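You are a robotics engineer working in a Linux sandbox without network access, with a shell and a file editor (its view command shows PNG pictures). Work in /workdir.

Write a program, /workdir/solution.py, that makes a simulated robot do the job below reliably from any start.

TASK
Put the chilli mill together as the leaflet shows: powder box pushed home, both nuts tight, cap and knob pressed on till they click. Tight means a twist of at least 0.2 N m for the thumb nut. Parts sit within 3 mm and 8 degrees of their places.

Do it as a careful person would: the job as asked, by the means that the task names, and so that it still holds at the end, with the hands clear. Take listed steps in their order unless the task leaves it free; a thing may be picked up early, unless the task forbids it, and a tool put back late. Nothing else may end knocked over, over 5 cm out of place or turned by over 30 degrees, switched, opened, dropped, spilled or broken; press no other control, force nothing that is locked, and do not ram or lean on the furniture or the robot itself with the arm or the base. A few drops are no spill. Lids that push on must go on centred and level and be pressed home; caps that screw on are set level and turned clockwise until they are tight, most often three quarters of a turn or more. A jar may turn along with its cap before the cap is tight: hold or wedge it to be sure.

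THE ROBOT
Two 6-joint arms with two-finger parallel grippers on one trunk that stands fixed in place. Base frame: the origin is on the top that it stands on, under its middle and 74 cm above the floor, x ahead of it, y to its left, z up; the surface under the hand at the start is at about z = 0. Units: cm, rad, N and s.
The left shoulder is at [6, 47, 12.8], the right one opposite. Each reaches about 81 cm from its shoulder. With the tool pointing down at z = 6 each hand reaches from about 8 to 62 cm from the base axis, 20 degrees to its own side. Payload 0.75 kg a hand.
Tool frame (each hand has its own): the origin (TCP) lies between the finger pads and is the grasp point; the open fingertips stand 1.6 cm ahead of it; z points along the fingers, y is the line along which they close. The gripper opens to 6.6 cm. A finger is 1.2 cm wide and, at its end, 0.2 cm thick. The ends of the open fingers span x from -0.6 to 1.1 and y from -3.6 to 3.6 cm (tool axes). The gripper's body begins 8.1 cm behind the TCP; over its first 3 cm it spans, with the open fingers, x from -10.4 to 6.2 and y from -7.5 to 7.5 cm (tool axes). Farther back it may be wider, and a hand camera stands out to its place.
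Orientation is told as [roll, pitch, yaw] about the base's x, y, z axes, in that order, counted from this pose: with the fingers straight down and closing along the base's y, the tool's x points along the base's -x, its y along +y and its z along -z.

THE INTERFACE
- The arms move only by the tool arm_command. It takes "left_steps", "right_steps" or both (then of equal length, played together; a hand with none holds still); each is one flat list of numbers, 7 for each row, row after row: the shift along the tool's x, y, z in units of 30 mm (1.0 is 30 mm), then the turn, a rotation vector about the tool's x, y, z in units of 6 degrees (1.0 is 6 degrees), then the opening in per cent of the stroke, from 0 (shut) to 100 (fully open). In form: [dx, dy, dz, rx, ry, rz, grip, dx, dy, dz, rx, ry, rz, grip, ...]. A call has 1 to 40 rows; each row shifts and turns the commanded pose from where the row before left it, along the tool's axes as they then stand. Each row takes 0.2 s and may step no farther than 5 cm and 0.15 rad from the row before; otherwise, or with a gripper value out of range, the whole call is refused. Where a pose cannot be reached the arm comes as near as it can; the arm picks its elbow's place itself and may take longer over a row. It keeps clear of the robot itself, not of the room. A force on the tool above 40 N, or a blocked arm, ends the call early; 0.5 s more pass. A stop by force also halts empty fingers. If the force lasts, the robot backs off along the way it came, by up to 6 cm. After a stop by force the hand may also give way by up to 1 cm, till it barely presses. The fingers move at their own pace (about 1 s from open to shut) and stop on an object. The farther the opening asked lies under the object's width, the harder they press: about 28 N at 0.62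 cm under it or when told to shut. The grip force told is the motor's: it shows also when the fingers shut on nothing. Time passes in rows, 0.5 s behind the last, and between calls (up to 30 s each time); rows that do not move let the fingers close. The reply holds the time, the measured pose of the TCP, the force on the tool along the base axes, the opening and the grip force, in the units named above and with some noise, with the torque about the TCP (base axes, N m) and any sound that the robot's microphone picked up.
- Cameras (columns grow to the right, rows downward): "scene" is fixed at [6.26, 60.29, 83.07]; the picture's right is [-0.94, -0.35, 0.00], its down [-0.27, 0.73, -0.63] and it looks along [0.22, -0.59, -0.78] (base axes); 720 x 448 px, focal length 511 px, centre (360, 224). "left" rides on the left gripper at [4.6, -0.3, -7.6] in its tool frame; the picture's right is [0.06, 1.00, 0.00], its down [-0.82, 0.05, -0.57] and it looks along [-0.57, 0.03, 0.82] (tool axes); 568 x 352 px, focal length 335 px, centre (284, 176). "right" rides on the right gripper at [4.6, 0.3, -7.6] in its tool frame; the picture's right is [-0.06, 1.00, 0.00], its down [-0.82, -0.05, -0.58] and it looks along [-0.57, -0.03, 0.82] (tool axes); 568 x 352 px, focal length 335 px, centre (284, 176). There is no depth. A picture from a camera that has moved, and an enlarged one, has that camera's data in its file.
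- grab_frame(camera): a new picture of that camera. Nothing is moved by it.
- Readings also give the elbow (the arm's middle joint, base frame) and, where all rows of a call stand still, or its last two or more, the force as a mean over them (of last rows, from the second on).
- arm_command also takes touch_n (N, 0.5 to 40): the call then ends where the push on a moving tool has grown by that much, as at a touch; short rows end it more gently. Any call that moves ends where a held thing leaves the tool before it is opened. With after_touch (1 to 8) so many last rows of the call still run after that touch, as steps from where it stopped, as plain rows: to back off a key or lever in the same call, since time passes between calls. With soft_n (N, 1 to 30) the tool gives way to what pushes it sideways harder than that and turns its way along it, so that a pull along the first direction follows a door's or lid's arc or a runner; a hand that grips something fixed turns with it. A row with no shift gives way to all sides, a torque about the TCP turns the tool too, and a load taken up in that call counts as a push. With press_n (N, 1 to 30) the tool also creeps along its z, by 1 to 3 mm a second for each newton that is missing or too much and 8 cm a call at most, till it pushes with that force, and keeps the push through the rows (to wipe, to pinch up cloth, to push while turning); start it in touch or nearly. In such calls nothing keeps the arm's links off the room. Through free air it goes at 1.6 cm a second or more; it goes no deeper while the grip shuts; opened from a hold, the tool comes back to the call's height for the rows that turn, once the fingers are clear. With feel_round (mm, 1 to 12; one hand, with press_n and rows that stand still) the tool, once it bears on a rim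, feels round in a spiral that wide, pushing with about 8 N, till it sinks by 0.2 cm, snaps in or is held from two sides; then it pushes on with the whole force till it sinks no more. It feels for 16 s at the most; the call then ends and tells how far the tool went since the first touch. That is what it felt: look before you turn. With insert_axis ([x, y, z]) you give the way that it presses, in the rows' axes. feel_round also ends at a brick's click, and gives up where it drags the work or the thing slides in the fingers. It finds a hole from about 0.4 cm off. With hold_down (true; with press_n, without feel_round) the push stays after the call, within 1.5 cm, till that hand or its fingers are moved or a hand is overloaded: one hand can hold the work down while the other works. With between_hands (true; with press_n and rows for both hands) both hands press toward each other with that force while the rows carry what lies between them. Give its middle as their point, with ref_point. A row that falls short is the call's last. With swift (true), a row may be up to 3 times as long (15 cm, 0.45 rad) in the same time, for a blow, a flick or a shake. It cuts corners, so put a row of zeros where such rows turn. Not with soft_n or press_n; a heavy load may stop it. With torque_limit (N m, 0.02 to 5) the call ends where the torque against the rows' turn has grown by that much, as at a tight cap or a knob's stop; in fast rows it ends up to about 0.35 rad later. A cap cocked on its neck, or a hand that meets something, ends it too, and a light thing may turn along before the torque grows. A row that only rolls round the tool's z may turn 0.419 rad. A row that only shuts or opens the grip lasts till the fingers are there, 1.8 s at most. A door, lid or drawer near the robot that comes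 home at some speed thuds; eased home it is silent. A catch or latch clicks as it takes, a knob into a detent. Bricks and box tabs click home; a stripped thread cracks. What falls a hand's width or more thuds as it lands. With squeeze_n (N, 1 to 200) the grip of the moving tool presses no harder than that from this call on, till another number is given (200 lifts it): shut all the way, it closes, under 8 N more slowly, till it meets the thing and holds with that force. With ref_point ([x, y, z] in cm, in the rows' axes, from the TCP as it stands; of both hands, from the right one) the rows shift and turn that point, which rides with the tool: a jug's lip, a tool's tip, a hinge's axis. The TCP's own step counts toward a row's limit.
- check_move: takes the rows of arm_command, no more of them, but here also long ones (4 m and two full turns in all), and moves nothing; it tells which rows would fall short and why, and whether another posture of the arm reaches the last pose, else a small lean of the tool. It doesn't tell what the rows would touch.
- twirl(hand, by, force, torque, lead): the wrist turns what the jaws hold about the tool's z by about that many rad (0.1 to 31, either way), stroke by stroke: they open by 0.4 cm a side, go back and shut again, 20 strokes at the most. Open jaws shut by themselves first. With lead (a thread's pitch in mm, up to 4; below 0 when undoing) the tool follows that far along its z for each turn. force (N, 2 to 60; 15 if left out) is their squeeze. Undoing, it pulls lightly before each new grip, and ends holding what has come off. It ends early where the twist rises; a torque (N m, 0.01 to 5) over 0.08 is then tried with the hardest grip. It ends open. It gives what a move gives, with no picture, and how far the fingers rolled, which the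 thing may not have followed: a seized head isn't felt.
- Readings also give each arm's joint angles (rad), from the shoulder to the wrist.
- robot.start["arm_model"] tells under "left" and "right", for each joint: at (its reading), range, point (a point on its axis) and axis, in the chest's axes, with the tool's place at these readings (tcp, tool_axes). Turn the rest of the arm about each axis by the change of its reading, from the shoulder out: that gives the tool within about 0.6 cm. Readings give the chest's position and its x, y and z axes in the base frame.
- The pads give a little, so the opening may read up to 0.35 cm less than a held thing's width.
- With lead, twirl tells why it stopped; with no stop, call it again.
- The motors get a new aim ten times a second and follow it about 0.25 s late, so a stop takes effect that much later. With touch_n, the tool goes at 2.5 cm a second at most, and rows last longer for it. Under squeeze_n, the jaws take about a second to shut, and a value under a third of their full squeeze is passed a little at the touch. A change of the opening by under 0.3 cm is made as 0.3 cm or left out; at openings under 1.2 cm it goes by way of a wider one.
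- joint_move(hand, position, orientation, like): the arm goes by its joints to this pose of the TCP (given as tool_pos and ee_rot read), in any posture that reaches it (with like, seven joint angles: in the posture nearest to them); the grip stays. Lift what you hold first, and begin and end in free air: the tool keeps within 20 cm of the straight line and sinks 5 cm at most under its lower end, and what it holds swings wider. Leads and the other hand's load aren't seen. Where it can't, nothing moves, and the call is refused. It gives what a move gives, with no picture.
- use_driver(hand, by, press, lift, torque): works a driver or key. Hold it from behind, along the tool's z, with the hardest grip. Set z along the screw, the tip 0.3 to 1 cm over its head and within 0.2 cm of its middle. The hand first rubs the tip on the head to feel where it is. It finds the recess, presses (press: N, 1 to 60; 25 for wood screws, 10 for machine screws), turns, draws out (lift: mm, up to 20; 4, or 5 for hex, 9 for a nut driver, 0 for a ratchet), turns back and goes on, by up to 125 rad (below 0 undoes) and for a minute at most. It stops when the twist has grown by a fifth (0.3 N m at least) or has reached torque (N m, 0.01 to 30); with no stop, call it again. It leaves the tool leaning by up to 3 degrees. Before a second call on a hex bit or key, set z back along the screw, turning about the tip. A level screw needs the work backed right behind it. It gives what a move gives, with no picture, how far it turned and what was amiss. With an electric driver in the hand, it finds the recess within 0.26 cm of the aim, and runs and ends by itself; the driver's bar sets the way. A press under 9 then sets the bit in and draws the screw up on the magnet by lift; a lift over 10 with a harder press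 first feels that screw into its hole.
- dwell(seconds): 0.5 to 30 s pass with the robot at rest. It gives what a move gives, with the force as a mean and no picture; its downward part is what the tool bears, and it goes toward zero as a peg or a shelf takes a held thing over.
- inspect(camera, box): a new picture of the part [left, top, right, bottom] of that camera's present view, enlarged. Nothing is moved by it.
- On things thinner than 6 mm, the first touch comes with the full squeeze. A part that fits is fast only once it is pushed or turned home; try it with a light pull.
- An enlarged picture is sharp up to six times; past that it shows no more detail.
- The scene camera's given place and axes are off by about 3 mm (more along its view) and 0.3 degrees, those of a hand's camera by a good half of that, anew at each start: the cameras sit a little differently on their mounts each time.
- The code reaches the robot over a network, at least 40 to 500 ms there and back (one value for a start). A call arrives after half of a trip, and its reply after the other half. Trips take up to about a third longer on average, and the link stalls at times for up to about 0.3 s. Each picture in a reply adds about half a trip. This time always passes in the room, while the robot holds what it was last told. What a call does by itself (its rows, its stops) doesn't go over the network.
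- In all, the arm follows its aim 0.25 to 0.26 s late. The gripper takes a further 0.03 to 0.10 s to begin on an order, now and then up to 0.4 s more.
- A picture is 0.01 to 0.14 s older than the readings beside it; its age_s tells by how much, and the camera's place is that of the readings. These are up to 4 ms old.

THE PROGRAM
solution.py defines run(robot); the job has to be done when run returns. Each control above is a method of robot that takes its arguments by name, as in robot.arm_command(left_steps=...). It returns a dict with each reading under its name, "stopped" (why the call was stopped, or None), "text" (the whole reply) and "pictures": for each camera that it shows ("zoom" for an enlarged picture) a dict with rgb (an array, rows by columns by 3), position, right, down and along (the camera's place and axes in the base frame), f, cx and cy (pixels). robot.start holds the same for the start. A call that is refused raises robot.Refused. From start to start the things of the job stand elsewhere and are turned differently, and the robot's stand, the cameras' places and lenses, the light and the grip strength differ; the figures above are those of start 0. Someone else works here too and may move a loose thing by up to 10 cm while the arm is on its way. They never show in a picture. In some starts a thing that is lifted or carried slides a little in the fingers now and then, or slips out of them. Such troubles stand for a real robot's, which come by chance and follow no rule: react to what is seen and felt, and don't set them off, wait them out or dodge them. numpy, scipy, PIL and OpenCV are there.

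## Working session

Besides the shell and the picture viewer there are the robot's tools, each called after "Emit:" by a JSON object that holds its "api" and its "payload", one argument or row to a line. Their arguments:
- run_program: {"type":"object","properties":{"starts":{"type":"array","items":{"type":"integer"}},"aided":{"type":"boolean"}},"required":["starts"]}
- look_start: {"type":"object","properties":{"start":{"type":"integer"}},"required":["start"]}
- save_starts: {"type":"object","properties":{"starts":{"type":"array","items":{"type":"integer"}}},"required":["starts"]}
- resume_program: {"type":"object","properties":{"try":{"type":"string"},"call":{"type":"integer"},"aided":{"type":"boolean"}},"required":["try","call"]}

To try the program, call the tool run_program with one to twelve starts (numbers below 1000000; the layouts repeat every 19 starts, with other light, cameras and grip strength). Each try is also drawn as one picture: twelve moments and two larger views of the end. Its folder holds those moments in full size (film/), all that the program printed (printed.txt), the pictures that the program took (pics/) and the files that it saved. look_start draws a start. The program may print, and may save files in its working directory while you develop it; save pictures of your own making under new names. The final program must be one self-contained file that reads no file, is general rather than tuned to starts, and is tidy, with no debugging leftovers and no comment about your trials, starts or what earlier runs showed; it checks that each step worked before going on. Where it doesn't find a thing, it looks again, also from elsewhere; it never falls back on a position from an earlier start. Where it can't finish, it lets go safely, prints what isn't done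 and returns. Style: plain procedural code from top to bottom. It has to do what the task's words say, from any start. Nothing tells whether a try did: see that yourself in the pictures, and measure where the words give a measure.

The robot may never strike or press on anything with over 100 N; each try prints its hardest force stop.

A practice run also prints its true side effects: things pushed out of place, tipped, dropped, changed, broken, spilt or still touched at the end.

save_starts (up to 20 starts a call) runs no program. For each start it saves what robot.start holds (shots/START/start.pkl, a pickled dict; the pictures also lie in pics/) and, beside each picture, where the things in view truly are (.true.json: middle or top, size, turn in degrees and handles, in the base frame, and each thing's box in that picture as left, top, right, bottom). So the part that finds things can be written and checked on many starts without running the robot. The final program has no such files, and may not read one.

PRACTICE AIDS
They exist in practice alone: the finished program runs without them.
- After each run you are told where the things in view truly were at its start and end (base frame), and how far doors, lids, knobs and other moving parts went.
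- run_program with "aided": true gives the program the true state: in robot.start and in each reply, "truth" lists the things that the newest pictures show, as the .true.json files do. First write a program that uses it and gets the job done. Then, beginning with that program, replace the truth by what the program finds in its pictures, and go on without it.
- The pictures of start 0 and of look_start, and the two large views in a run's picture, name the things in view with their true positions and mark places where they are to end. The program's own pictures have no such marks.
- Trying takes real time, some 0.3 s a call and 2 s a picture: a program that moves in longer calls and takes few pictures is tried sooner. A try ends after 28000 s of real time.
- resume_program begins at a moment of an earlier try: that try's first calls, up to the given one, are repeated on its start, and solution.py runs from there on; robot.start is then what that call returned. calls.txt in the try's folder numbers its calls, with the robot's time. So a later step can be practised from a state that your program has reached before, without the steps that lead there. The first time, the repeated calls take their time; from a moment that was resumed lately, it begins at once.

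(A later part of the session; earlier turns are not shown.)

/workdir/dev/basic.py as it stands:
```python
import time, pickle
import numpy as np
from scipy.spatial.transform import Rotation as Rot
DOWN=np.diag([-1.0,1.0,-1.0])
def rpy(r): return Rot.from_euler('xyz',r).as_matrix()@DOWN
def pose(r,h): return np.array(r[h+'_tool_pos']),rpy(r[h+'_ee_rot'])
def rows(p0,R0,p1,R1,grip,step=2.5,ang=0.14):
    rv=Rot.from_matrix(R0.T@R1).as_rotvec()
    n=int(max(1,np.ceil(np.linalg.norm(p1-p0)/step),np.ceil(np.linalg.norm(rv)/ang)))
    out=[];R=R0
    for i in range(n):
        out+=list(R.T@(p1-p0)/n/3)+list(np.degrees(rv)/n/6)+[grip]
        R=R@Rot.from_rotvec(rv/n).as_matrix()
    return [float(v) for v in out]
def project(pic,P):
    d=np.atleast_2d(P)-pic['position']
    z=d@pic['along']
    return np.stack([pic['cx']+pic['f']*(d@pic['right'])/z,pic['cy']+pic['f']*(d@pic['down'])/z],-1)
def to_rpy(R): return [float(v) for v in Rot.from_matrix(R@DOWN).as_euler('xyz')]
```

Emit:
{"api": "run_program", "payload": {
  "starts": [13,9,7,15],
  "aided": true
}}

```text
start 13: the program ran to its end; ended at 5 s after 11 calls; force stops 0; side effects: none; picture: runs/004_start13/film.png
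truly, at the start (base frame, cm): chilli mill middle [37.4, 8.2, 7.9], turned 79.0 degrees; powder box middle [25.0, 27.8, 2.4], turned -93.0 degrees; burr spindle middle [39.0, 24.6, 7.5], turned -93.0 degrees; ring burr middle [24.8, 39.8, 1.5], turned -93.0 degrees; brass hopper middle [37.2, 37.7, 2.8], turned -93.0 degrees; red bridge bar middle [39.7, -14.6, 1.6], turned -87.0 degrees; white spacer middle [24.1, -23.4, 1.4], turned -87.0 degrees; black crank middle [31.2, -18.4, 2.4], turned 72.0 degrees; thumb nut middle [23.4, -10.4, 1.1], turned -87.0 degrees; thumb nut middle [23.8, -16.9, 1.1], turned -87.0 degrees; domed cap middle [24.4, -29.4, 1.4], turned -87.0 degrees; wooden crank knob middle [33.8, -27.9, 2.2], turned -87.0 degrees; crank tray middle [31.4, -20.1, 0.7], turned -87.0 degrees; burr tray middle [31.5, 35.0, 1.2], turned -93.0 degrees; leaflet middle [57.8, 7.6, 13.3], turned -90.0 degrees
truly, at the end (base frame, cm): chilli mill middle [37.4, 8.2, 7.9], turned 79.0 degrees; powder box middle [25.0, 27.8, 2.4], turned -93.0 degrees; burr spindle middle [39.0, 24.6, 7.5], turned -93.0 degrees; ring burr middle [24.8, 39.8, 1.5], turned -93.0 degrees; brass hopper middle [37.2, 37.7, 2.8], turned -93.0 degrees; red bridge bar middle [39.7, -14.6, 1.6], turned -87.0 degrees; white spacer middle [24.1, -23.4, 1.4], turned -87.0 degrees; black crank middle [31.2, -18.4, 2.4], turned 72.0 degrees; thumb nut middle [23.4, -10.4, 1.1], turned -87.0 degrees; thumb nut middle [23.8, -16.9, 1.1], turned -87.0 degrees; domed cap middle [24.4, -29.4, 1.4], turned -87.0 degrees; wooden crank knob middle [33.8, -27.9, 2.2], turned -87.0 degrees; top lunch tin middle [15.5, -63.5, 2.3], turned -90.0 degrees; burr tray middle [31.5, 35.0, 1.2], turned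 -93.0 degrees; rice tin middle [1.5, -63.5, 2.3], turned -90.0 degrees
chilli mill [np.float64(171.06015302891922), np.float64(154.72707429214717), np.float64(381.3943085991565), np.float64(285.6016599802948)] 3.42 times; it has an f, cx and cy of its own
powder box [np.float64(213.34830271434657), np.float64(259.2118603950868), np.float64(416.4558566763702), np.float64(385.58989397145706)] 3.54 times; it has an f, cx and cy of its own
burr spindle [np.float64(109.57543903296774), np.float64(195.44671204174284), np.float64(319.42421498568257), np.float64(326.01928374565426)] 3.43 times; it has an f, cx and cy of its own
ring burr [np.float64(218.2455934710962), np.float64(347.5595812041946), np.float64(338.4598791853819), np.float64(422.35958120419457)] 5.99 times; it has an f, cx and cy of its own
brass hopper [np.float64(99.8618239387148), np.float64(300.3885891014406), np.float64(250.69058080481733), np.float64(394.23759337368216)] 4.77 times; it has an f, cx and cy of its own
red bridge bar [np.float64(240.38430928263688), np.float64(171.3886334158135), np.float64(383.843621938973), np.float64(260.65220573531155)] 5.02 times; it has an f, cx and cy of its own
black crank [np.float64(301.45528078365624), np.float64(172.10976346862353), np.float64(421.6695664979419), np.float64(246.90976346862354)] 5.99 times; it has an f, cx and cy of its own
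thumb nut [np.float64(338.5812877254316), np.float64(184.017389358325), np.float64(458.79557343971726), np.float64(258.817389358325)] 5.99 times; it has an f, cx and cy of its own
domed cap [np.float64(347.543174886539), np.float64(164.31979357237896), np.float64(467.7574606008247), np.float64(239.11979357237897)] 5.99 times; it has an f, cx and cy of its own

start 9: the program ran to its end; ended at 10 s after 10 calls; force stops 0; side effects: none; picture: runs/004_start9/film.png
truly, at the start (base frame, cm): chilli mill middle [31.2, 2.5, 7.9], turned -7.0 degrees; powder box middle [24.6, 23.7, 2.4], turned -91.0 degrees; burr spindle middle [38.6, 20.9, 7.5], turned -91.0 degrees; ring burr middle [23.9, 35.7, 1.5], turned -91.0 degrees; brass hopper middle [36.3, 34.0, 2.8], turned -91.0 degrees; red bridge bar middle [40.0, -23.2, 1.6], turned -92.0 degrees; white spacer middle [23.7, -30.6, 1.4], turned -92.0 degrees; black crank middle [40.8, -36.9, 1.8], turned 97.0 degrees; thumb nut middle [24.3, -17.6, 1.1], turned -92.0 degrees; thumb nut middle [24.0, -24.1, 1.1], turned -92.0 degrees; wooden crank knob middle [33.0, -36.0, 2.2], turned -92.0 degrees; crank tray middle [31.3, -27.9, 0.7], turned -92.0 degrees; leaflet middle [57.7, 1.6, 13.3], turned -91.0 degrees; burr tray middle [30.8, 31.1, 1.2], turned -91.0 degrees
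truly, at the end (base frame, cm): chilli mill middle [31.2, 2.5, 7.9], turned -7.0 degrees; powder box middle [24.6, 23.7, 2.4], turned -91.0 degrees; burr spindle middle [38.6, 20.9, 7.5], turned -91.0 degrees; ring burr middle [23.9, 35.7, 1.5], turned -91.0 degrees; brass hopper middle [36.3, 34.0, 2.8], turned -91.0 degrees; red bridge bar middle [40.0, -23.2, 1.6], turned -92.0 degrees; white spacer middle [23.7, -30.6, 1.4], turned -92.0 degrees; black crank middle [40.8, -36.9, 1.8], turned 97.0 degrees; thumb nut middle [24.3, -17.6, 1.1], turned -92.0 degrees; thumb nut middle [24.0, -24.1, 1.1], turned -92.0 degrees; wooden crank knob middle [33.0, -36.0, 2.2], turned -92.0 degrees; burr tray middle [30.8, 31.1, 1.2], turned -91.0 degrees; crank tray middle [31.3, -27.9, 0.7], turned -92.0 degrees
chilli mill [np.float64(273.877100990339), np.float64(192.6298344549326), np.float64(456.47287232978573), np.float64(306.2449810661439)] 3.94 times; it has an f, cx and cy of its own
powder box [np.float64(196.04334109467192), np.float64(215.06678912041582), np.float64(320.7978579806499), np.float64(292.6918218494688)] 5.77 times; it has an f, cx and cy of its own
burr spindle [np.float64(254.16041897271077), np.float64(170.19846866400005), np.float64(388.6157630182296), np.float64(253.85957162565623)] 5.35 times; it has an f, cx and cy of its own
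ring burr [np.float64(158.00318818243798), np.float64(203.80990021834637), np.float64(278.2174738967237), np.float64(278.60990021834635)] 5.99 times; it has an f, cx and cy of its own
brass hopper [np.float64(210.92749698269924), np.float64(182.35509923513035), np.float64(331.14178269698493), np.float64(257.15509923513036)] 5.99 times; it has an f, cx and cy of its own
red bridge bar [np.float64(441.66727322066015), np.float64(264.96225082739176), np.float64(602.4741852311291), np.float64(365.0198849672392)] 4.48 times; it has an f, cx and cy of its own
black crank [np.float64(549.3686874941659), np.float64(308.08903953475686), np.float64(669.5829732084517), np.float64(382.8890395347568)] 5.99 times; it has an f, cx and cy of its own
thumb nut [np.float64(410.6735441486815), np.float64(327.47644132376126), np.float64(530.8878298629672), np.float64(402.2764413237612)] 5.99 times; it has an f, cx and cy of its own

start 7: the program ran to its end; ended at 5 s after 11 calls; force stops 0; side effects: none; picture: runs/004_start7/film.png
truly, at the start (base frame, cm): chilli mill middle [36.8, -6.8, 7.9], turned -92.0 degrees; powder box middle [31.2, 12.2, 2.4], turned -90.0 degrees; burr spindle middle [45.3, 9.9, 7.5], turned -90.0 degrees; ring burr middle [30.2, 24.2, 1.5], turned -90.0 degrees; brass hopper middle [42.7, 22.8, 2.8], turned -90.0 degrees; red bridge bar middle [45.0, -31.0, 1.6], turned -90.0 degrees; white spacer middle [29.0, -39.0, 1.4], turned -90.0 degrees; black crank middle [48.3, -46.5, 2.5], turned 1.0 degrees; thumb nut middle [29.0, -26.0, 1.1], turned -90.0 degrees; thumb nut middle [29.0, -32.5, 1.1], turned -90.0 degrees; domed cap middle [29.0, -45.0, 1.4], turned -90.0 degrees; wooden crank knob middle [38.5, -44.0, 2.2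], turned -90.0 degrees; burr tray middle [37.2, 19.8, 1.2], turned -90.0 degrees; crank tray middle [36.5, -36.0, 0.7], turned -90.0 degrees; leaflet middle [63.4, -7.0, 13.3], turned -92.0 degrees
truly, at the end (base frame, cm): chilli mill middle [36.8, -6.8, 7.9], turned -92.0 degrees; powder box middle [31.2, 12.2, 2.4], turned -90.0 degrees; burr spindle middle [45.3, 9.9, 7.5], turned -90.0 degrees; ring burr middle [30.2, 24.2, 1.5], turned -90.0 degrees; brass hopper middle [42.7, 22.8, 2.8], turned -90.0 degrees; red bridge bar middle [45.0, -31.0, 1.6], turned -90.0 degrees; white spacer middle [29.0, -39.0, 1.4], turned -90.0 degrees; black crank middle [48.3, -46.5, 2.5], turned 1.0 degrees; thumb nut middle [29.0, -26.0, 1.1], turned -90.0 degrees; thumb nut middle [29.0, -32.5, 1.1], turned -90.0 degrees; domed cap middle [29.0, -45.0, 1.4], turned -90.0 degrees; wooden crank knob middle [38.5, -44.0, 2.2], turned -90.0 degrees; crank tray middle [36.5, -36.0, 0.7], turned -90.0 degrees; top lunch tin middle [20.5, -78.5, 2.3], turned -90.0 degrees
chilli mill [np.float64(253.10620765428416), np.float64(132.43436785451485), np.float64(433.8055213578359), np.float64(244.8694963811693)] 3.98 times; it has an f, cx and cy of its own
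powder box [np.float64(175.41579501213914), np.float64(200.59491135881677), np.float64(307.7778226348464), np.float64(282.9535063240569)] 5.44 times; it has an f, cx and cy of its own
burr spindle [np.float64(170.0165222495429), np.float64(110.06049773912733), np.float64(317.76989234957716), np.float64(201.9959280235931)] 4.87 times; it has an f, cx and cy of its own
ring burr [np.float64(115.22980242062278), np.float64(219.37342268657866), np.float64(235.4440881349085), np.float64(294.17342268657865)] 5.99 times; it has an f, cx and cy of its own
brass hopper [np.float64(118.48923686975553), np.float64(150.54015141253208), np.float64(238.70352258404125), np.float64(225.3401514125321)] 5.99 times; it has an f, cx and cy of its own
red bridge bar [np.float64(397.52467210293355), np.float64(101.9676558686325), np.float64(536.2829639734659), np.float64(188.30614858807485)] 5.19 times; it has an f, cx and cy of its own
black crank [np.float64(485.12089122273954), np.float64(80.46960558541193), np.float64(605.3351769370253), np.float64(155.2696055854119)] 5.99 times; it has an f, cx and cy of its own
thumb nut [np.float64(430.34347370293716), np.float64(187.95832261974925), np.float64(550.5577594172229), np.float64(262.75832261974926)] 5.99 times; it has an f, cx and cy of its own
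domed cap [np.float64(498.46753302919007), np.float64(179.15297281855237), np.float64(618.6818187434758), np.float64(253.95297281855238)] 5.99 times; it has an f, cx and cy of its own

start 15: the program ran to its end; ended at 5 s after 11 calls; force stops 0; side effects: none; picture: runs/004_start15/film.png
truly, at the start (base frame, cm): chilli mill middle [38.7, -2.6, 7.9], turned 141.0 degrees; powder box middle [30.1, 20.6, 2.4], turned -91.0 degrees; burr spindle middle [44.1, 17.9, 7.5], turned -91.0 degrees; ring burr middle [29.3, 32.6, 1.5], turned -91.0 degrees; brass hopper middle [41.8, 31.0, 2.8], turned -91.0 degrees; red bridge bar middle [45.0, -26.0, 1.6], turned -90.0 degrees; white spacer middle [29.0, -34.0, 1.4], turned -90.0 degrees; black crank middle [30.9, -44.8, 1.8], turned 1.0 degrees; thumb nut middle [29.0, -21.0, 1.1], turned -90.0 degrees; thumb nut middle [29.0, -27.5, 1.1], turned -90.0 degrees; domed cap middle [29.0, -40.0, 1.4], turned -90.0 degrees; wooden crank knob middle [38.5, -39.0, 2.2], turned -90.0 degrees; crank tray middle [36.5, -31.0, 0.7], turned -90.0 degrees; burr tray middle [36.2, 28.0, 1.2], turned -91.0 degrees; leaflet middle [62.4, -4.0, 13.3], turned -89.0 degrees
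truly, at the end (base frame, cm): chilli mill middle [38.7, -2.6, 7.9], turned 141.0 degrees; powder box middle [30.1, 20.6, 2.4], turned -91.0 degrees; burr spindle middle [44.1, 17.9, 7.5], turned -91.0 degrees; ring burr middle [29.3, 32.6, 1.5], turned -91.0 degrees; brass hopper middle [41.8, 31.0, 2.8], turned -91.0 degrees; red bridge bar middle [45.0, -26.0, 1.6], turned -90.0 degrees; white spacer middle [29.0, -34.0, 1.4], turned -90.0 degrees; black crank middle [30.9, -44.8, 1.8], turned 1.0 degrees; thumb nut middle [29.0, -21.0, 1.1], turned -90.0 degrees; thumb nut middle [29.0, -27.5, 1.1], turned -90.0 degrees; domed cap middle [29.0, -40.0, 1.4], turned -90.0 degrees; wooden crank knob middle [38.5, -39.0, 2.2], turned -90.0 degrees; crank tray middle [36.5, -31.0, 0.7], turned -90.0 degrees; top lunch tin middle [20.5, -73.5, 2.3], turned -90.0 degrees; burr tray middle [36.2, 28.0, 1.2], turned -91.0 degrees
chilli mill [np.float64(315.1647937844763), np.float64(173.32811722204178), np.float64(483.06450598876097), np.float64(277.79904926026336)] 4.29 times; it has an f, cx and cy of its own
powder box [np.float64(263.26564546564686), np.float64(184.8799668353409), np.float64(383.4799311799325), np.float64(259.6799668353409)] 5.99 times; it has an f, cx and cy of its own
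burr spindle [np.float64(326.4154001376592), np.float64(160.70143163698413), np.float64(446.6296858519449), np.float64(235.50143163698414)] 5.99 times; it has an f, cx and cy of its own
ring burr [np.float64(247.77639506340856), np.float64(174.5765015330712), np.float64(367.99068077769425), np.float64(249.3765015330712)] 5.99 times; it has an f, cx and cy of its own
brass hopper [np.float64(298.4322882915887), np.float64(166.77611118284648), np.float64(418.64657400587436), np.float64(241.5761111828465)] 5.99 times; it has an f, cx and cy of its own
red bridge bar [np.float64(411.0237621780923), np.float64(253.48300097777454), np.float64(578.1935468091765), np.float64(357.49975585933805)] 4.31 times; it has an f, cx and cy of its own
black crank [np.float64(401.5206533723381), np.float64(346.5644140257805), np.float64(551.1959319901905), np.float64(439.6956984991109)] 4.81 times; it has an f, cx and cy of its own
thumb nut [np.float64(341.4827618851046), np.float64(291.8885212516871), np.float64(461.69704759939026), np.float64(366.68852125168706)] 5.99 times; it has an f, cx and cy of its own
domed cap [np.float64(381.6059897295871), np.float64(338.5034858108713), np.float64(501.8202754438728), np.float64(413.3034858108713)] 5.99 times; it has an f, cx and cy of its own
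```

```bash
cd /workdir; ls -d runs/*; ls --full-time runs/*/calls.txt; ls runs/004*/pics
```

```text
runs/002_start16
runs/003_start7
runs/004_start13
runs/004_start15
runs/004_start7
runs/004_start9
-rw-r--r-- 1 agent agent  96 1970-01-01 00:00:00.000000000 +0000 runs/002_start16/calls.txt
-rw-r--r-- 1 agent agent 450 1970-01-01 00:00:00.000000000 +0000 runs/003_start7/calls.txt
-rw-r--r-- 1 agent agent 184 1970-01-01 00:00:00.000000000 +0000 runs/004_start13/calls.txt
-rw-r--r-- 1 agent agent 184 1970-01-01 00:00:00.000000000 +0000 runs/004_start15/calls.txt
-rw-r--r-- 1 agent agent 184 1970-01-01 00:00:00.000000000 +0000 runs/004_start7/calls.txt
-rw-r--r-- 1 agent agent 167 1970-01-01 00:00:00.000000000 +0000 runs/004_start9/calls.txt
runs/004_start13/pics:
000_left.json
000_left.png
000_right.json
000_right.png
000_scene.json
000_scene.png
003_zoom.json
003_zoom.png
004_zoom.json
004_zoom.png
005_zoom.json
005_zoom.png
006_zoom.json
006_zoom.png
007_zoom.json
007_zoom.png
008_zoom.json
008_zoom.png
009_zoom.json
009_zoom.png
010_zoom.json
010_zoom.png
011_zoom.json
011_zoom.png

runs/004_start15/pics:
000_left.json
000_left.png
000_right.json
000_right.png
000_scene.json
000_scene.png
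003_zoom.json
003_zoom.png
004_zoom.json
004_zoom.png
005_zoom.json
005_zoom.png
006_zoom.json
006_zoom.png
007_zoom.json
007_zoom.png
008_zoom.json
008_zoom.png
009_zoom.json
009_zoom.png
010_zoom.json
010_zoom.png
011_zoom.json
011_zoom.png

runs/004_start7/pics:
000_left.json
000_left.png
000_right.json
000_right.png
000_scene.json
000_scene.png
003_zoom.json
003_zoom.png
004_zoom.json
004_zoom.png
005_zoom.json
005_zoom.png
006_zoom.json
006_zoom.png
007_zoom.json
007_zoom.png
008_zoom.json
008_zoom.png
009_zoom.json
009_zoom.png
010_zoom.json
010_zoom.png
011_zoom.json
011_zoom.png

runs/004_start9/pics:
000_left.json
000_left.png
000_right.json
000_right.png
000_scene.json
000_scene.png
003_zoom.json
003_zoom.png
005_zoom.json
005_zoom.png
006_zoom.json
006_zoom.png
007_zoom.json
007_zoom.png
008_zoom.json
008_zoom.png
009_zoom.json
009_zoom.png
010_zoom.json
010_zoom.png
011_zoom.json
011_zoom.png
```

```bash
cd /workdir; cat > dev/mont.py <<'E'
import sys,cv2,numpy as np
def mont(files,out,cols=2,size=None,rot=False):
    g=[cv2.imread(f) if isinstance(f,str) else f for f in files]
    if rot: g=[i[::-1,::-1] for i in g]
    size=size or (g[0].shape[1],g[0].shape[0])
    g=[cv2.resize(np.ascontiguousarray(i),size,interpolation=cv2.INTER_AREA) for i in g]
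    while len(g)%cols: g.append(np.zeros_like(g[0]))
    cv2.imwrite(out,np.vstack([np.hstack(g[i:i+cols]) for i in range(0,len(g),cols)]))
if __name__=='__main__':
    a=sys.argv[1:];rot='-r' in a
    a=[x for x in a if x!='-r']
    mont(a[1:],'/workdir/pics/a.png',int(a[0]),rot=rot)
E
python3 dev/mont.py 2 runs/004_start13/pics/00{3,4,5,7}_zoom.png runs/004_start9/pics/003_zoom.png runs/004_start15/pics/009_zoom.png
```

```text
(no output)
```

View /workdir/pics/a.png

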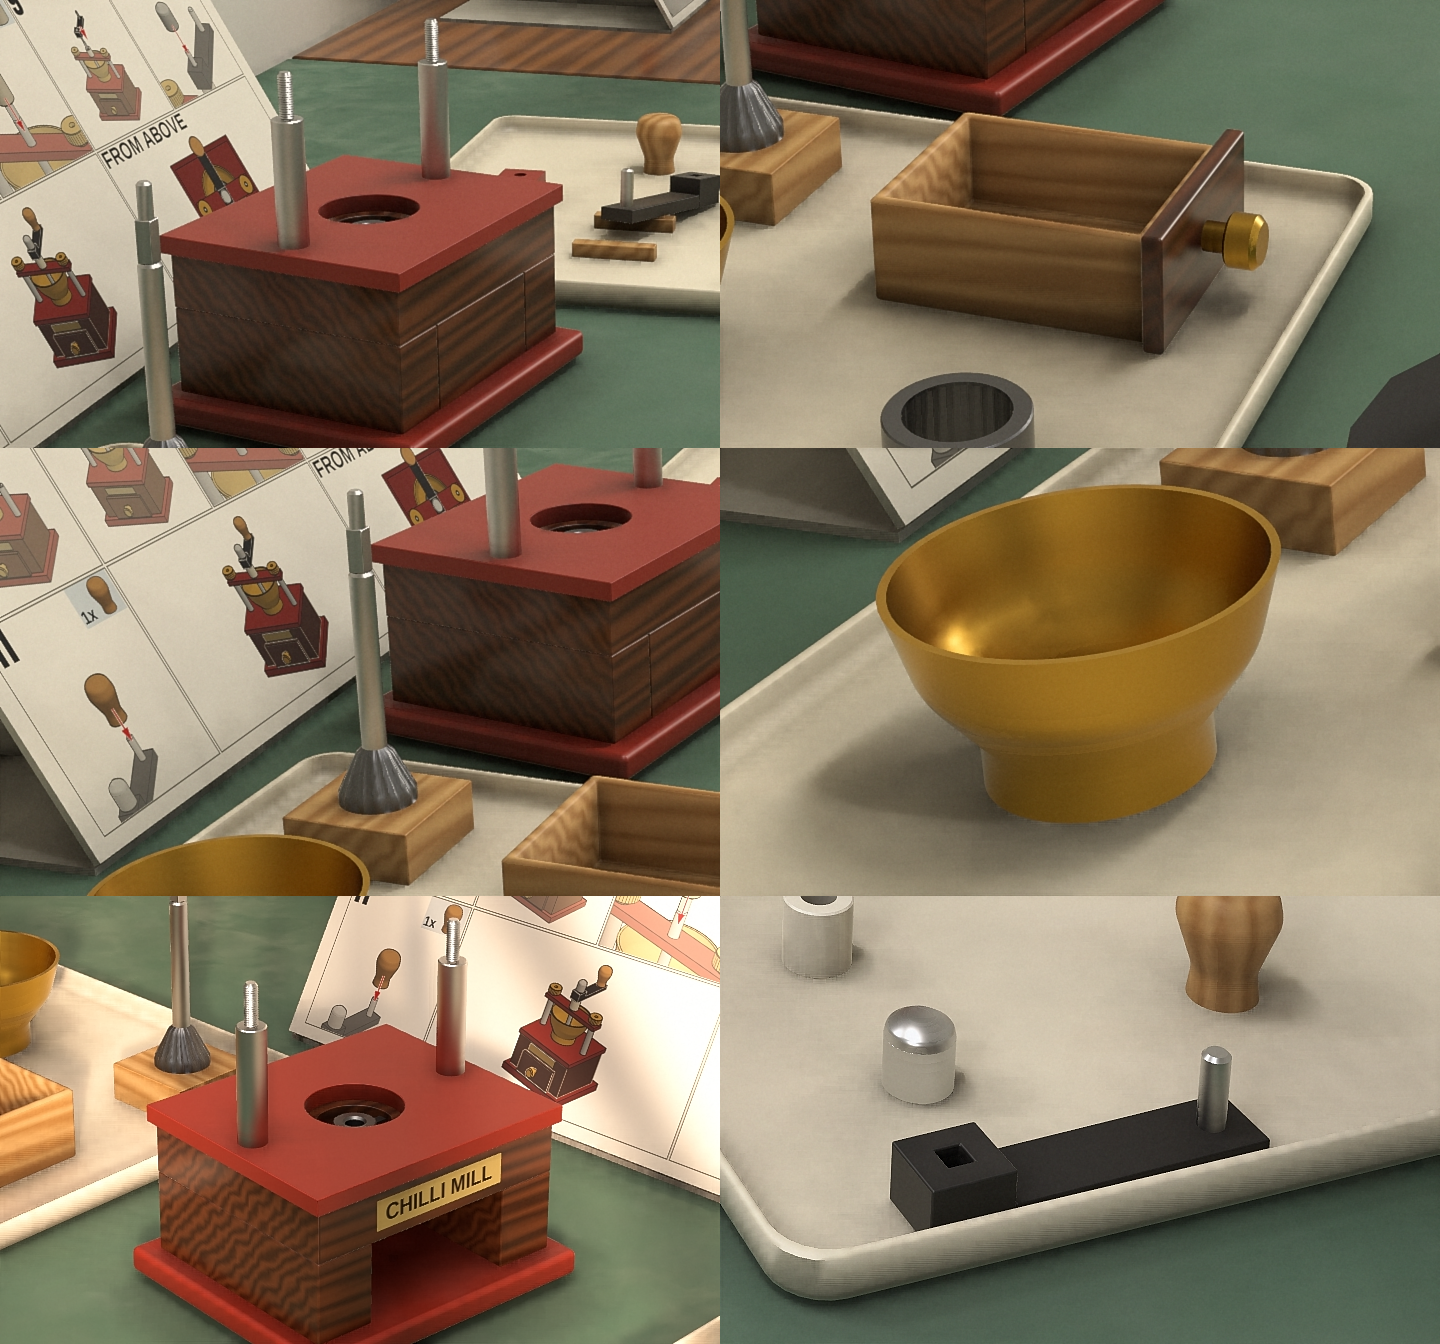

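```bash
cd /workdir; cat > dev/kin.py <<'E'
JOINTS=[0,1,3,4,5,6]
def rotv(v): return Rot.from_rotvec(v).as_matrix()
def make_chain(start,h):
    m=start['arm_model'][h]
    off=np.array(start['chest position'])
    U,_,V=np.linalg.svd(np.array(m['tool_axes']).T)
    ax=np.array(m['axis'])[JOINTS]
    return dict(at=np.array(m['at'])[JOINTS],point=np.array(m['point'])[JOINTS]+off,axis=ax/np.linalg.norm(ax,axis=1)[:,None],tcp=np.array(m['tcp'])+off,R=U@V,range=np.array(m['range'])[JOINTS])
def fk(ch,q,jac=False):
    R=np.eye(3);t=np.zeros(3);A=[];P=[]
    for a,p,d in zip(ch['axis'],ch['point'],q-ch['at']):
        A.append(R@a);P.append(R@p+t)
        Rj=rotv(a*d)
        t=t+R@(p-Rj@p);R=R@Rj
    p=R@ch['tcp']+t
    if jac:
        A=np.array(A)
        return p,R@ch['R'],np.vstack([np.cross(A,p-np.array(P)).T,A.T])
    return p,R@ch['R']
def ik(ch,p,R,q):
    q=np.array(q,float)
    for i in range(40):
        p1,R1,J=fk(ch,q,True)
        e=np.r_[p-p1,Rot.from_matrix(R@R1.T).as_rotvec()]
        if np.abs(e).max()<1e-6: break
        d=np.linalg.lstsq(J,e,rcond=None)[0]
        q+=d*min(1,0.3/np.abs(d).max())
    return q
E
cat dev/basic.py dev/kin.py > solution.py; cat >> solution.py <<'E'
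def run(robot):
    r=robot.start
    ch={h:make_chain(r,h) for h in ('left','right')}
    log=[];cmd={}
    def jm(h,p,o):
        r=robot.joint_move(hand=h,position=p,orientation=o); cmd[h]=(np.array(p,float),rpy(o)); return r
    r=jm('right',[29,-32,12],[0,0,0])
    r=jm('left',[34,-6.8,22],[0,0,0])
    q0={h:ik(ch[h],*cmd[h],np.array(r[h+'_joint angles'])[JOINTS]) for h in ch}
    seq=[0]+list(range(1,9))+list(range(7,-9,-1))+list(range(-7,1))+[8,-8,4,-4,2,-2,0,0]
    for i,k in enumerate(seq):
        a={};qc={}
        for h in ch:
            qc[h]=q0[h]+k*0.005*np.array([1,-1,1,2,2,2])
            p,R=fk(ch[h],qc[h])
            a[h+'_steps']=rows(*cmd[h],p,R,100,step=4.9,ang=0.149);cmd[h]=(p,R)
        n=max(len(v) for v in a.values())
        for v in a.values(): v+=[0,0,0,0,0,0,100]*((n-len(v))//7)
        r=robot.arm_command(**a)
        pic=robot.grab_frame(camera='left')['pictures']['left']
        log.append((k,qc,r,pic))
    pickle.dump((robot.start,log),open('log.pkl','wb'))
E
```

```text
(no output)
```

Emit:
{"api": "run_program", "payload": {
  "starts": [7]
}}

```text
start 7: the program crashed; ended at 2 s after 2 calls; force stops 0; side effects: none; picture: runs/005_start7/film.png
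truly, at the start (base frame, cm): chilli mill middle [36.8, -6.8, 7.9], turned -92.0 degrees; powder box middle [31.2, 12.2, 2.4], turned -90.0 degrees; burr spindle middle [45.3, 9.9, 7.5], turned -90.0 degrees; ring burr middle [30.2, 24.2, 1.5], turned -90.0 degrees; brass hopper middle [42.7, 22.8, 2.8], turned -90.0 degrees; red bridge bar middle [45.0, -31.0, 1.6], turned -90.0 degrees; white spacer middle [29.0, -39.0, 1.4], turned -90.0 degrees; black crank middle [48.3, -46.5, 2.5], turned 1.0 degrees; thumb nut middle [29.0, -26.0, 1.1], turned -90.0 degrees; thumb nut middle [29.0, -32.5, 1.1], turned -90.0 degrees; domed cap middle [29.0, -45.0, 1.4], turned -90.0 degrees; wooden crank knob middle [38.5, -44.0, 2.2], turned -90.0 degrees; burr tray middle [37.2, 19.8, 1.2], turned -90.0 degrees; crank tray middle [36.5, -36.0, 0.7], turned -90.0 degrees; leaflet middle [63.4, -7.0, 13.3], turned -92.0 degrees
truly, at the end (base frame, cm): chilli mill middle [36.8, -6.8, 7.9], turned -92.0 degrees; powder box middle [31.2, 12.2, 2.4], turned -90.0 degrees; burr spindle middle [45.3, 9.9, 7.5], turned -90.0 degrees; ring burr middle [30.2, 24.2, 1.5], turned -90.0 degrees; brass hopper middle [42.7, 22.8, 2.8], turned -90.0 degrees; red bridge bar middle [45.0, -31.0, 1.6], turned -90.0 degrees; white spacer middle [29.0, -39.0, 1.4], turned -90.0 degrees; black crank middle [48.3, -46.5, 2.5], turned 1.0 degrees; thumb nut middle [29.0, -26.0, 1.1], turned -90.0 degrees; thumb nut middle [29.0, -32.5, 1.1], turned -90.0 degrees; domed cap middle [29.0, -45.0, 1.4], turned -90.0 degrees; wooden crank knob middle [38.5, -44.0, 2.2], turned -90.0 degrees; crank tray middle [36.5, -36.0, 0.7], turned -90.0 degrees; burr tray middle [37.2, 19.8, 1.2], turned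 -90.0 degrees; leaflet middle [63.4, -7.0, 13.3], turned -92.0 degrees
Traceback (most recent call last):
  File "solution.py", line 55, in run
    r=jm('left',[34,-6.8,22],[0,0,0])
  File "solution.py", line 53, in jm
    r=robot.joint_move(hand=h,position=p,orientation=o); cmd[h]=(np.array(p,float),rpy(o)); return r
Refused: it found no way there; nothing moved
```

```bash
cd /workdir; ls runs/005_start7; cat dev/basic.py dev/kin.py > dev/lib0.py; python3 -c "
import sys; sys.path.insert(0,'dev')
from lib0 import *
np.set_printoptions(precision=1,suppress=True,linewidth=200)
st,log=pickle.load(open('runs/005_start7/log.pkl','rb'))
ch={h:make_chain(st,h) for h in ('left','right')}
for k,qc,r,pic in log:
    o=[]
    for h in ch:
        q=np.array(r[h+'_joint angles'])[JOINTS]
        qi=ik(ch[h],*pose(r,h),q)
        o+=[(qi-qc[h])*1000]
        if h=='left': o+=[(qi-q)*1000,np.array(r[h+'_force'])]
    print(k,*o)
"
```

```text
calls.txt
film
film.png
pics
printed.txt
solution.pyTraceback (most recent call last):
  File "<string>", line 5, in <module>
    st,log=pickle.load(open('runs/005_start7/log.pkl','rb'))
                       ~~~~^^^^^^^^^^^^^^^^^^^^^^^^^^^^^^^^
FileNotFoundError: [Errno 2] No such file or directory: 'runs/005_start7/log.pkl'
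```

```bash
cd /workdir; sed -i "s/r=jm('left',\[34,-6.8,22\],\[0,0,0\])/r=jm('left',[26,8,21],[0,0,0])/; s/r=jm('right',\[29,-32,12\]/r=jm('right',[25,-18,10]/" solution.py; cat > dev/an1.py <<'E'
import sys; sys.path.insert(0,'dev')
from lib0 import *
np.set_printoptions(precision=1,suppress=True,linewidth=200)
st,log=pickle.load(open(sys.argv[1]+'/log.pkl','rb'))
ch={h:make_chain(st,h) for h in ('left','right')}
for k,qc,r,pic in log:
    o=[]
    for h in ch:
        q=np.array(r[h+'_joint angles'])[JOINTS]
        qi=ik(ch[h],*pose(r,h),q)
        o+=[(qi-qc[h])*1000]
        if h=='left': o+=[np.round((qi-q)*1000).astype(int)]
    print(k,*o)
E
```

```text
(no output)
```

Emit:
{"api": "run_program", "payload": {
  "starts": [10]
}}

```text
start 10: the program ran to its end; ended at 77 s after 84 calls; force stops 0; side effects: none; picture: runs/006_start10/film.png
truly, at the start (base frame, cm): chilli mill middle [31.2, 9.5, 7.9], turned -27.0 degrees; powder box middle [24.3, 30.2, 2.4], turned -94.0 degrees; burr spindle middle [38.2, 26.9, 7.5], turned -94.0 degrees; ring burr middle [24.1, 42.3, 1.5], turned -94.0 degrees; brass hopper middle [36.5, 40.0, 2.8], turned -94.0 degrees; red bridge bar middle [40.0, -16.0, 1.6], turned -90.0 degrees; white spacer middle [24.0, -24.0, 1.4], turned -90.0 degrees; black crank middle [40.4, -34.4, 1.8], turned 171.0 degrees; thumb nut middle [24.0, -11.0, 1.1], turned -90.0 degrees; thumb nut middle [24.0, -17.5, 1.1], turned -90.0 degrees; domed cap middle [24.0, -30.0, 1.4], turned -90.0 degrees; wooden crank knob middle [33.5, -29.0, 2.2], turned -90.0 degrees; crank tray middle [31.5, -21.0, 0.7], turned -90.0 degrees; burr tray middle [30.8, 37.4, 1.2], turned -94.0 degrees; leaflet middle [58.6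, 8.0, 13.3], turned -91.0 degrees
truly, at the end (base frame, cm): chilli mill middle [31.2, 9.5, 7.9], turned -27.0 degrees; powder box middle [24.3, 30.2, 2.4], turned -94.0 degrees; burr spindle middle [38.2, 26.9, 7.5], turned -94.0 degrees; ring burr middle [24.1, 42.3, 1.5], turned -94.0 degrees; brass hopper middle [36.5, 40.0, 2.8], turned -94.0 degrees; red bridge bar middle [40.0, -16.0, 1.6], turned -90.0 degrees; white spacer middle [24.0, -24.0, 1.4], turned -90.0 degrees; black crank middle [40.4, -34.4, 1.8], turned 171.0 degrees; thumb nut middle [24.0, -11.0, 1.1], turned -90.0 degrees; thumb nut middle [24.0, -17.5, 1.1], turned -90.0 degrees; domed cap middle [24.0, -30.0, 1.4], turned -90.0 degrees; wooden crank knob middle [33.5, -29.0, 2.2], turned -90.0 degrees; crank tray middle [31.5, -21.0, 0.7], turned -90.0 degrees; leaflet middle [58.6, 8.0, 13.3], turned -91.0 degrees; burr tray middle [30.8, 37.4, 1.2], turned -94.0 degrees
```

```bash
cd /workdir; ls runs/006_start10;  python3 dev/an1.py runs/006_start10
```

```text
calls.txt
film
film.png
log.pkl
pics
printed.txt
solution.py
0 [-1.6  2.6 13.4 -0.8  5.1 -4.7] [-1 -2  2  0  0  0] [ 2.2 30.9 -0.6 -1.4  4.7  2.6]
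1 [-2.2  8.8  6.6 -5.1 -3.9 -2.2] [-1 -1  0  1  0 -1] [-2.8 29.   2.4 -1.4 -5.4 -4.8]
2 [-0.5 13.2  3.4 -6.  -6.2 -5.3] [-1 -1  2 -1 -2  1] [ 0.6 29.4  4.  -8.3 -7.9  1. ]
3 [-0.7 19.1 -1.7 -4.4 -3.8 -6.4] [-1  0  2  0 -1 -2] [-0.4 29.7  0.6 -6.9  1.5 -0.1]
4 [-2.2 23.3  1.  -4.6 -1.1 -8.1] [-1 -1  3 -1 -1  1] [-1.2 31.7 -0.7 -4.6 -1.9 -4.2]
5 [-1.5 28.4 -3.5 -1.8 -4.6 -3.2] [-1 -1  1  0  0  2] [-1.8 30.7 -0.1 -1.  -4.  -4.6]
6 [ 0.6 32.9 -2.3 -7.4 -6.5  0.5] [ 0  0  1 -1 -1 -1] [-0.6 28.7  1.  -8.6 -5.4  2.4]
7 [-1.1 37.3 -3.9 -3.3 -3.6 -6.2] [ 0  0  0 -1  0 -1] [-1.2 31.6 -0.8 -3.4 -1.6 -2.8]
8 [ -2.8  38.3   3.5  -4.  -10.9  -3.6] [ 0 -2  2  0 -2 -1] [-0.5 32.3 -3.4 -2.1 -2.3 -1.7]
7 [ 2.6 33.5  7.4 -0.1  1.8  6.7] [ 0  0  1 -1  0  0] [ 6.  24.7  4.2  1.6  7.4  5.3]
6 [ 4.1 27.3 10.8  1.7  5.9  4.4] [ 0 -1  2 -1 -2 -1] [ 5.4 19.   9.6  0.8  3.3  6.5]
5 [ 1.7 22.6 11.1  3.5  5.5  7.4] [-1  0  0  0  0 -1] [ 4.1 15.   9.5  1.1  3.4  5.7]
4 [ 0.5 17.1 11.1  6.7  4.9  3.6] [ 0  0  2  0  0 -1] [ 0.6  8.9 11.5  3.2  6.7  1.8]
3 [ 2.7 12.3 13.   1.2  0.4  1.8] [-1  0  1  1 -1  1] [ 1.4  4.3 13.1  2.   2.9  0.6]
2 [ 1.6  6.5 15.7  2.7  7.5  5.7] [ 0 -1  2  0  0 -1] [ 0.1  1.3 11.8  6.9  6.9 -2.4]
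1 [ 2.1  5.6  8.6  1.8 10.6  4.2] [1 0 0 0 0 0] [3.6 3.2 9.4 1.8 9.  3.5]
0 [ 2.4  0.6 12.9  3.4  4.   2.4] [-1  0  2  1 -1  0] [ 0.3  1.4 12.   7.3  7.6  0.2]
-1 [ 0.2  1.1 14.8  7.1  8.4  5.1] [-1  1  0  0  0  0] [ 1.8  1.7 13.   1.7  1.1  1.4]
-2 [ 0.6  1.1 14.2  3.5  1.6 -0.6] [ 0  1  1  0 -1  0] [ 3.3  0.1 15.7 -1.5  0.8  6.7]
-3 [ 1.5  1.6 12.8  4.8  7.5  4.3] [ 1  0  1 -1  0  0] [ 0.5  0.3 12.9  6.   4.1  2.9]
-4 [ 0.3  3.5 11.8  6.7  8.4  4.1] [ 0 -1  2  0 -2 -1] [-0.9  0.6 12.5  4.   3.4 -0.1]
-5 [ 4.4  2.1 14.2 -0.4  5.   6.4] [ 1 -1  2 -1 -3  0] [ 0.8 -0.3 12.5  3.3  6.9  4.4]
-6 [0.1 6.3 8.8 4.2 9.6 0.2] [-1 -1  3  1 -2 -1] [ 2.4  3.5  6.7  1.5  9.6 -1.6]
-7 [ 0.5  4.7 11.7  6.3  4.4 -1.2] [-1 -1  1  0 -1 -1] [-3.1  1.3 11.9  9.   4.8 -6.8]
-8 [ 2.   8.5  5.6  4.3 13.5  2.6] [ 0  1 -1  0  2 -1] [-2.7  3.1  8.3  8.8  8.7 -1.7]
-7 [-1.6 13.4  1.7 -2.1 -1.6 -1.1] [ 1 -1  2  1 -2  0] [ -5.9   9.2   2.4   1.6  -3.2 -10.2]
-6 [-1.1 19.2 -3.  -2.8 -1.3  1.2] [ 0  0 -1 -1  1  0] [ -4.9  14.8  -4.   -1.3  -2.5 -10.6]
-5 [ -1.5  23.1   4.   -3.4 -10.6  -5.8] [ 0 -1  1 -1 -1  0] [-2.  18.5 -4.3 -4.6 -0.7 -0.6]
-4 [-4.  29.1  2.1  0.7 -9.1 -6.6] [ 0  2 -1 -1  1 -2] [-1.5 24.7 -6.8 -5.5  3.3 -1.2]
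-3 [-1.3 32.1  4.8 -4.5 -6.6 -1.8] [ 0  0  1 -1 -2 -1] [-3.9 29.2 -7.7 -0.   1.6 -4.6]
-2 [-3.  37.1  2.7 -3.3 -6.3 -1.8] [ 0  0  1  0  0 -1] [-4.  31.7 -1.  -5.8 -3.7 -5.5]
-1 [-4.  41.2  1.1 -2.  -5.8 -8.1] [ 1  1  0  1 -2 -1] [-3.9 33.1 -2.8 -2.2 -2.4 -6.6]
0 [-2.6 42.2  1.9 -4.6 -9.3 -4.8] [ 0  0  1  1 -1  0] [-1.1 31.8 -3.5 -7.8  0.5 -1.9]
8 [ -1.9  45.8  -4.5  -4.5 -11.7  -2.7] [ 1  0  1 -1  0  0] [-3.8 28.5 -2.3 -9.3 -4.8 -4.8]
-8 [ 6.3 11.   5.9 10.4 10.2  6.9] [ 0 -1  2  1  0  0] [ 5.4  4.8  6.2  7.1 12.5  8.2]
4 [  4.9  44.3  -0.3  -6.1 -12.1   0.1] [0 1 0 0 0 0] [ -3.1  40.  -12.   -8.2  -1.7  -7.5]
-4 [ 6.8  4.5 11.7  6.  13.1  9.6] [-1  0  2  0  0 -1] [2.  2.4 9.3 7.1 9.6 5.3]
2 [ 1.9 35.  -4.1 -4.9 -6.8 -1.3] [ 0 -1  2  0  0  0] [-3.4 30.4 -0.7 -7.4 -5.9 -5.2]
-2 [ 4.2 16.   9.2  4.9  8.3  5.1] [0 1 0 0 1 1] [4.1 9.4 9.4 3.  7.6 3.5]
0 [ 1.  24.4  0.  -4.8  2.4 -1.2] [ 0  0  3 -1 -3  1] [-5.4 19.6 -2.7 -1.5 -2.3 -6.8]
0 [ 1.4 24.9 -1.7 -3.9  6.3 -0.8] [ 0  0  1  0  0 -1] [-5.6 19.5 -2.1  0.3 -1.6 -7.8]
```

```bash
cd /workdir; ls runs/006_start10/pics | head -12; python3 dev/mont.py 2 -r runs/006_start10/pics/004_left.png runs/006_start10/pics/020_left.png runs/004_start7/pics/003_zoom.png runs/004_start7/pics/004_zoom.png
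```

```text
000_left.json
000_left.png
000_right.json
000_right.png
000_scene.json
000_scene.png
004_left.json
004_left.png
007_left.json
007_left.png
009_left.json
009_left.png[ WARN:0@0.026] global loadsave.cpp:275 findDecoder imread_('runs/006_start10/pics/020_left.png'): can't open/read file: check file path/integrity
Traceback (most recent call last):
  File "/workdir/dev/mont.py", line 12, in <module>
    mont(a[1:],'/workdir/pics/a.png',int(a[0]),rot=rot)
    ~~~~^^^^^^^^^^^^^^^^^^^^^^^^^^^^^^^^^^^^^^^^^^^^^^^
  File "/workdir/dev/mont.py", line 4, in mont
    if rot: g=[i[::-1,::-1] for i in g]
               ~^^^^^^^^^^^
TypeError: 'NoneType' object is not subscriptable
```

View /workdir/pics/a.png

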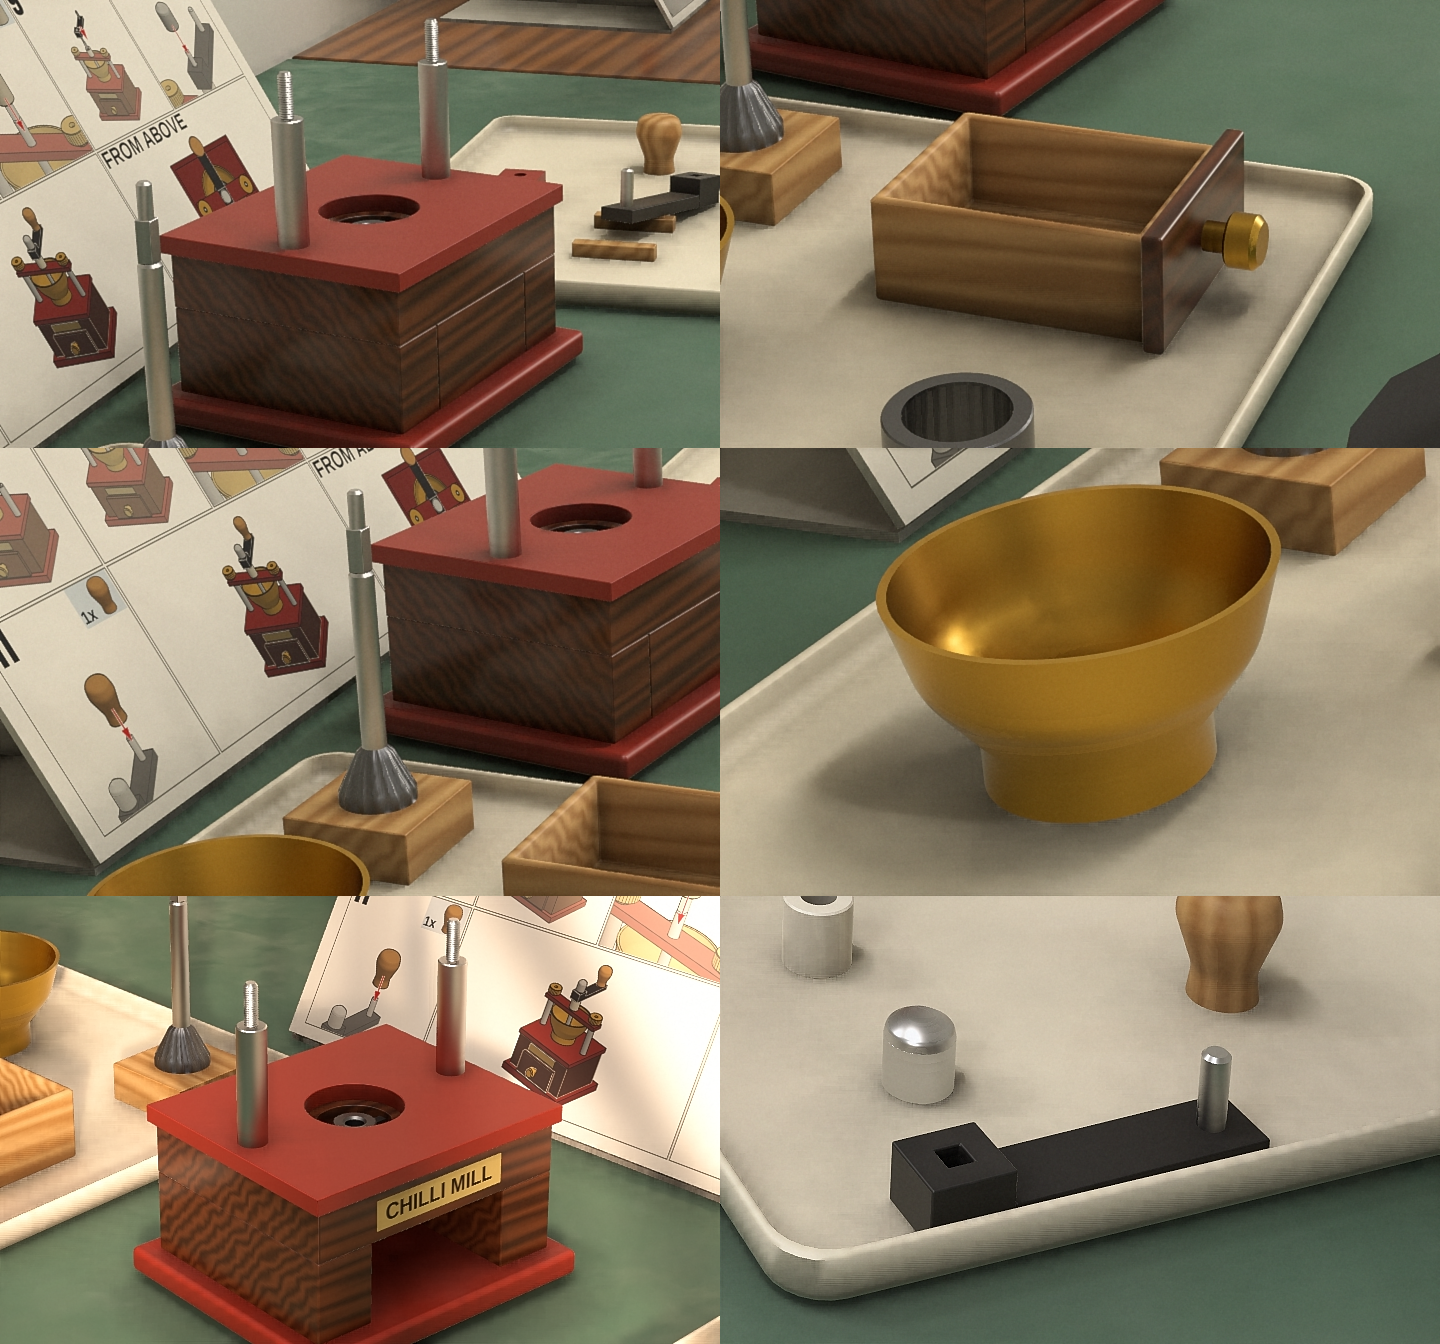

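```bash
cd /workdir; python3 -c "
import sys; sys.path.insert(0,'dev')
from mont import *
f=lambda p: cv2.imread(p)
mont([f('runs/004_start7/pics/003_zoom.png'),f('runs/006_start10/pics/004_left.png')[::-1,::-1]],'pics/a.png')"
```

```text
(no output)
```

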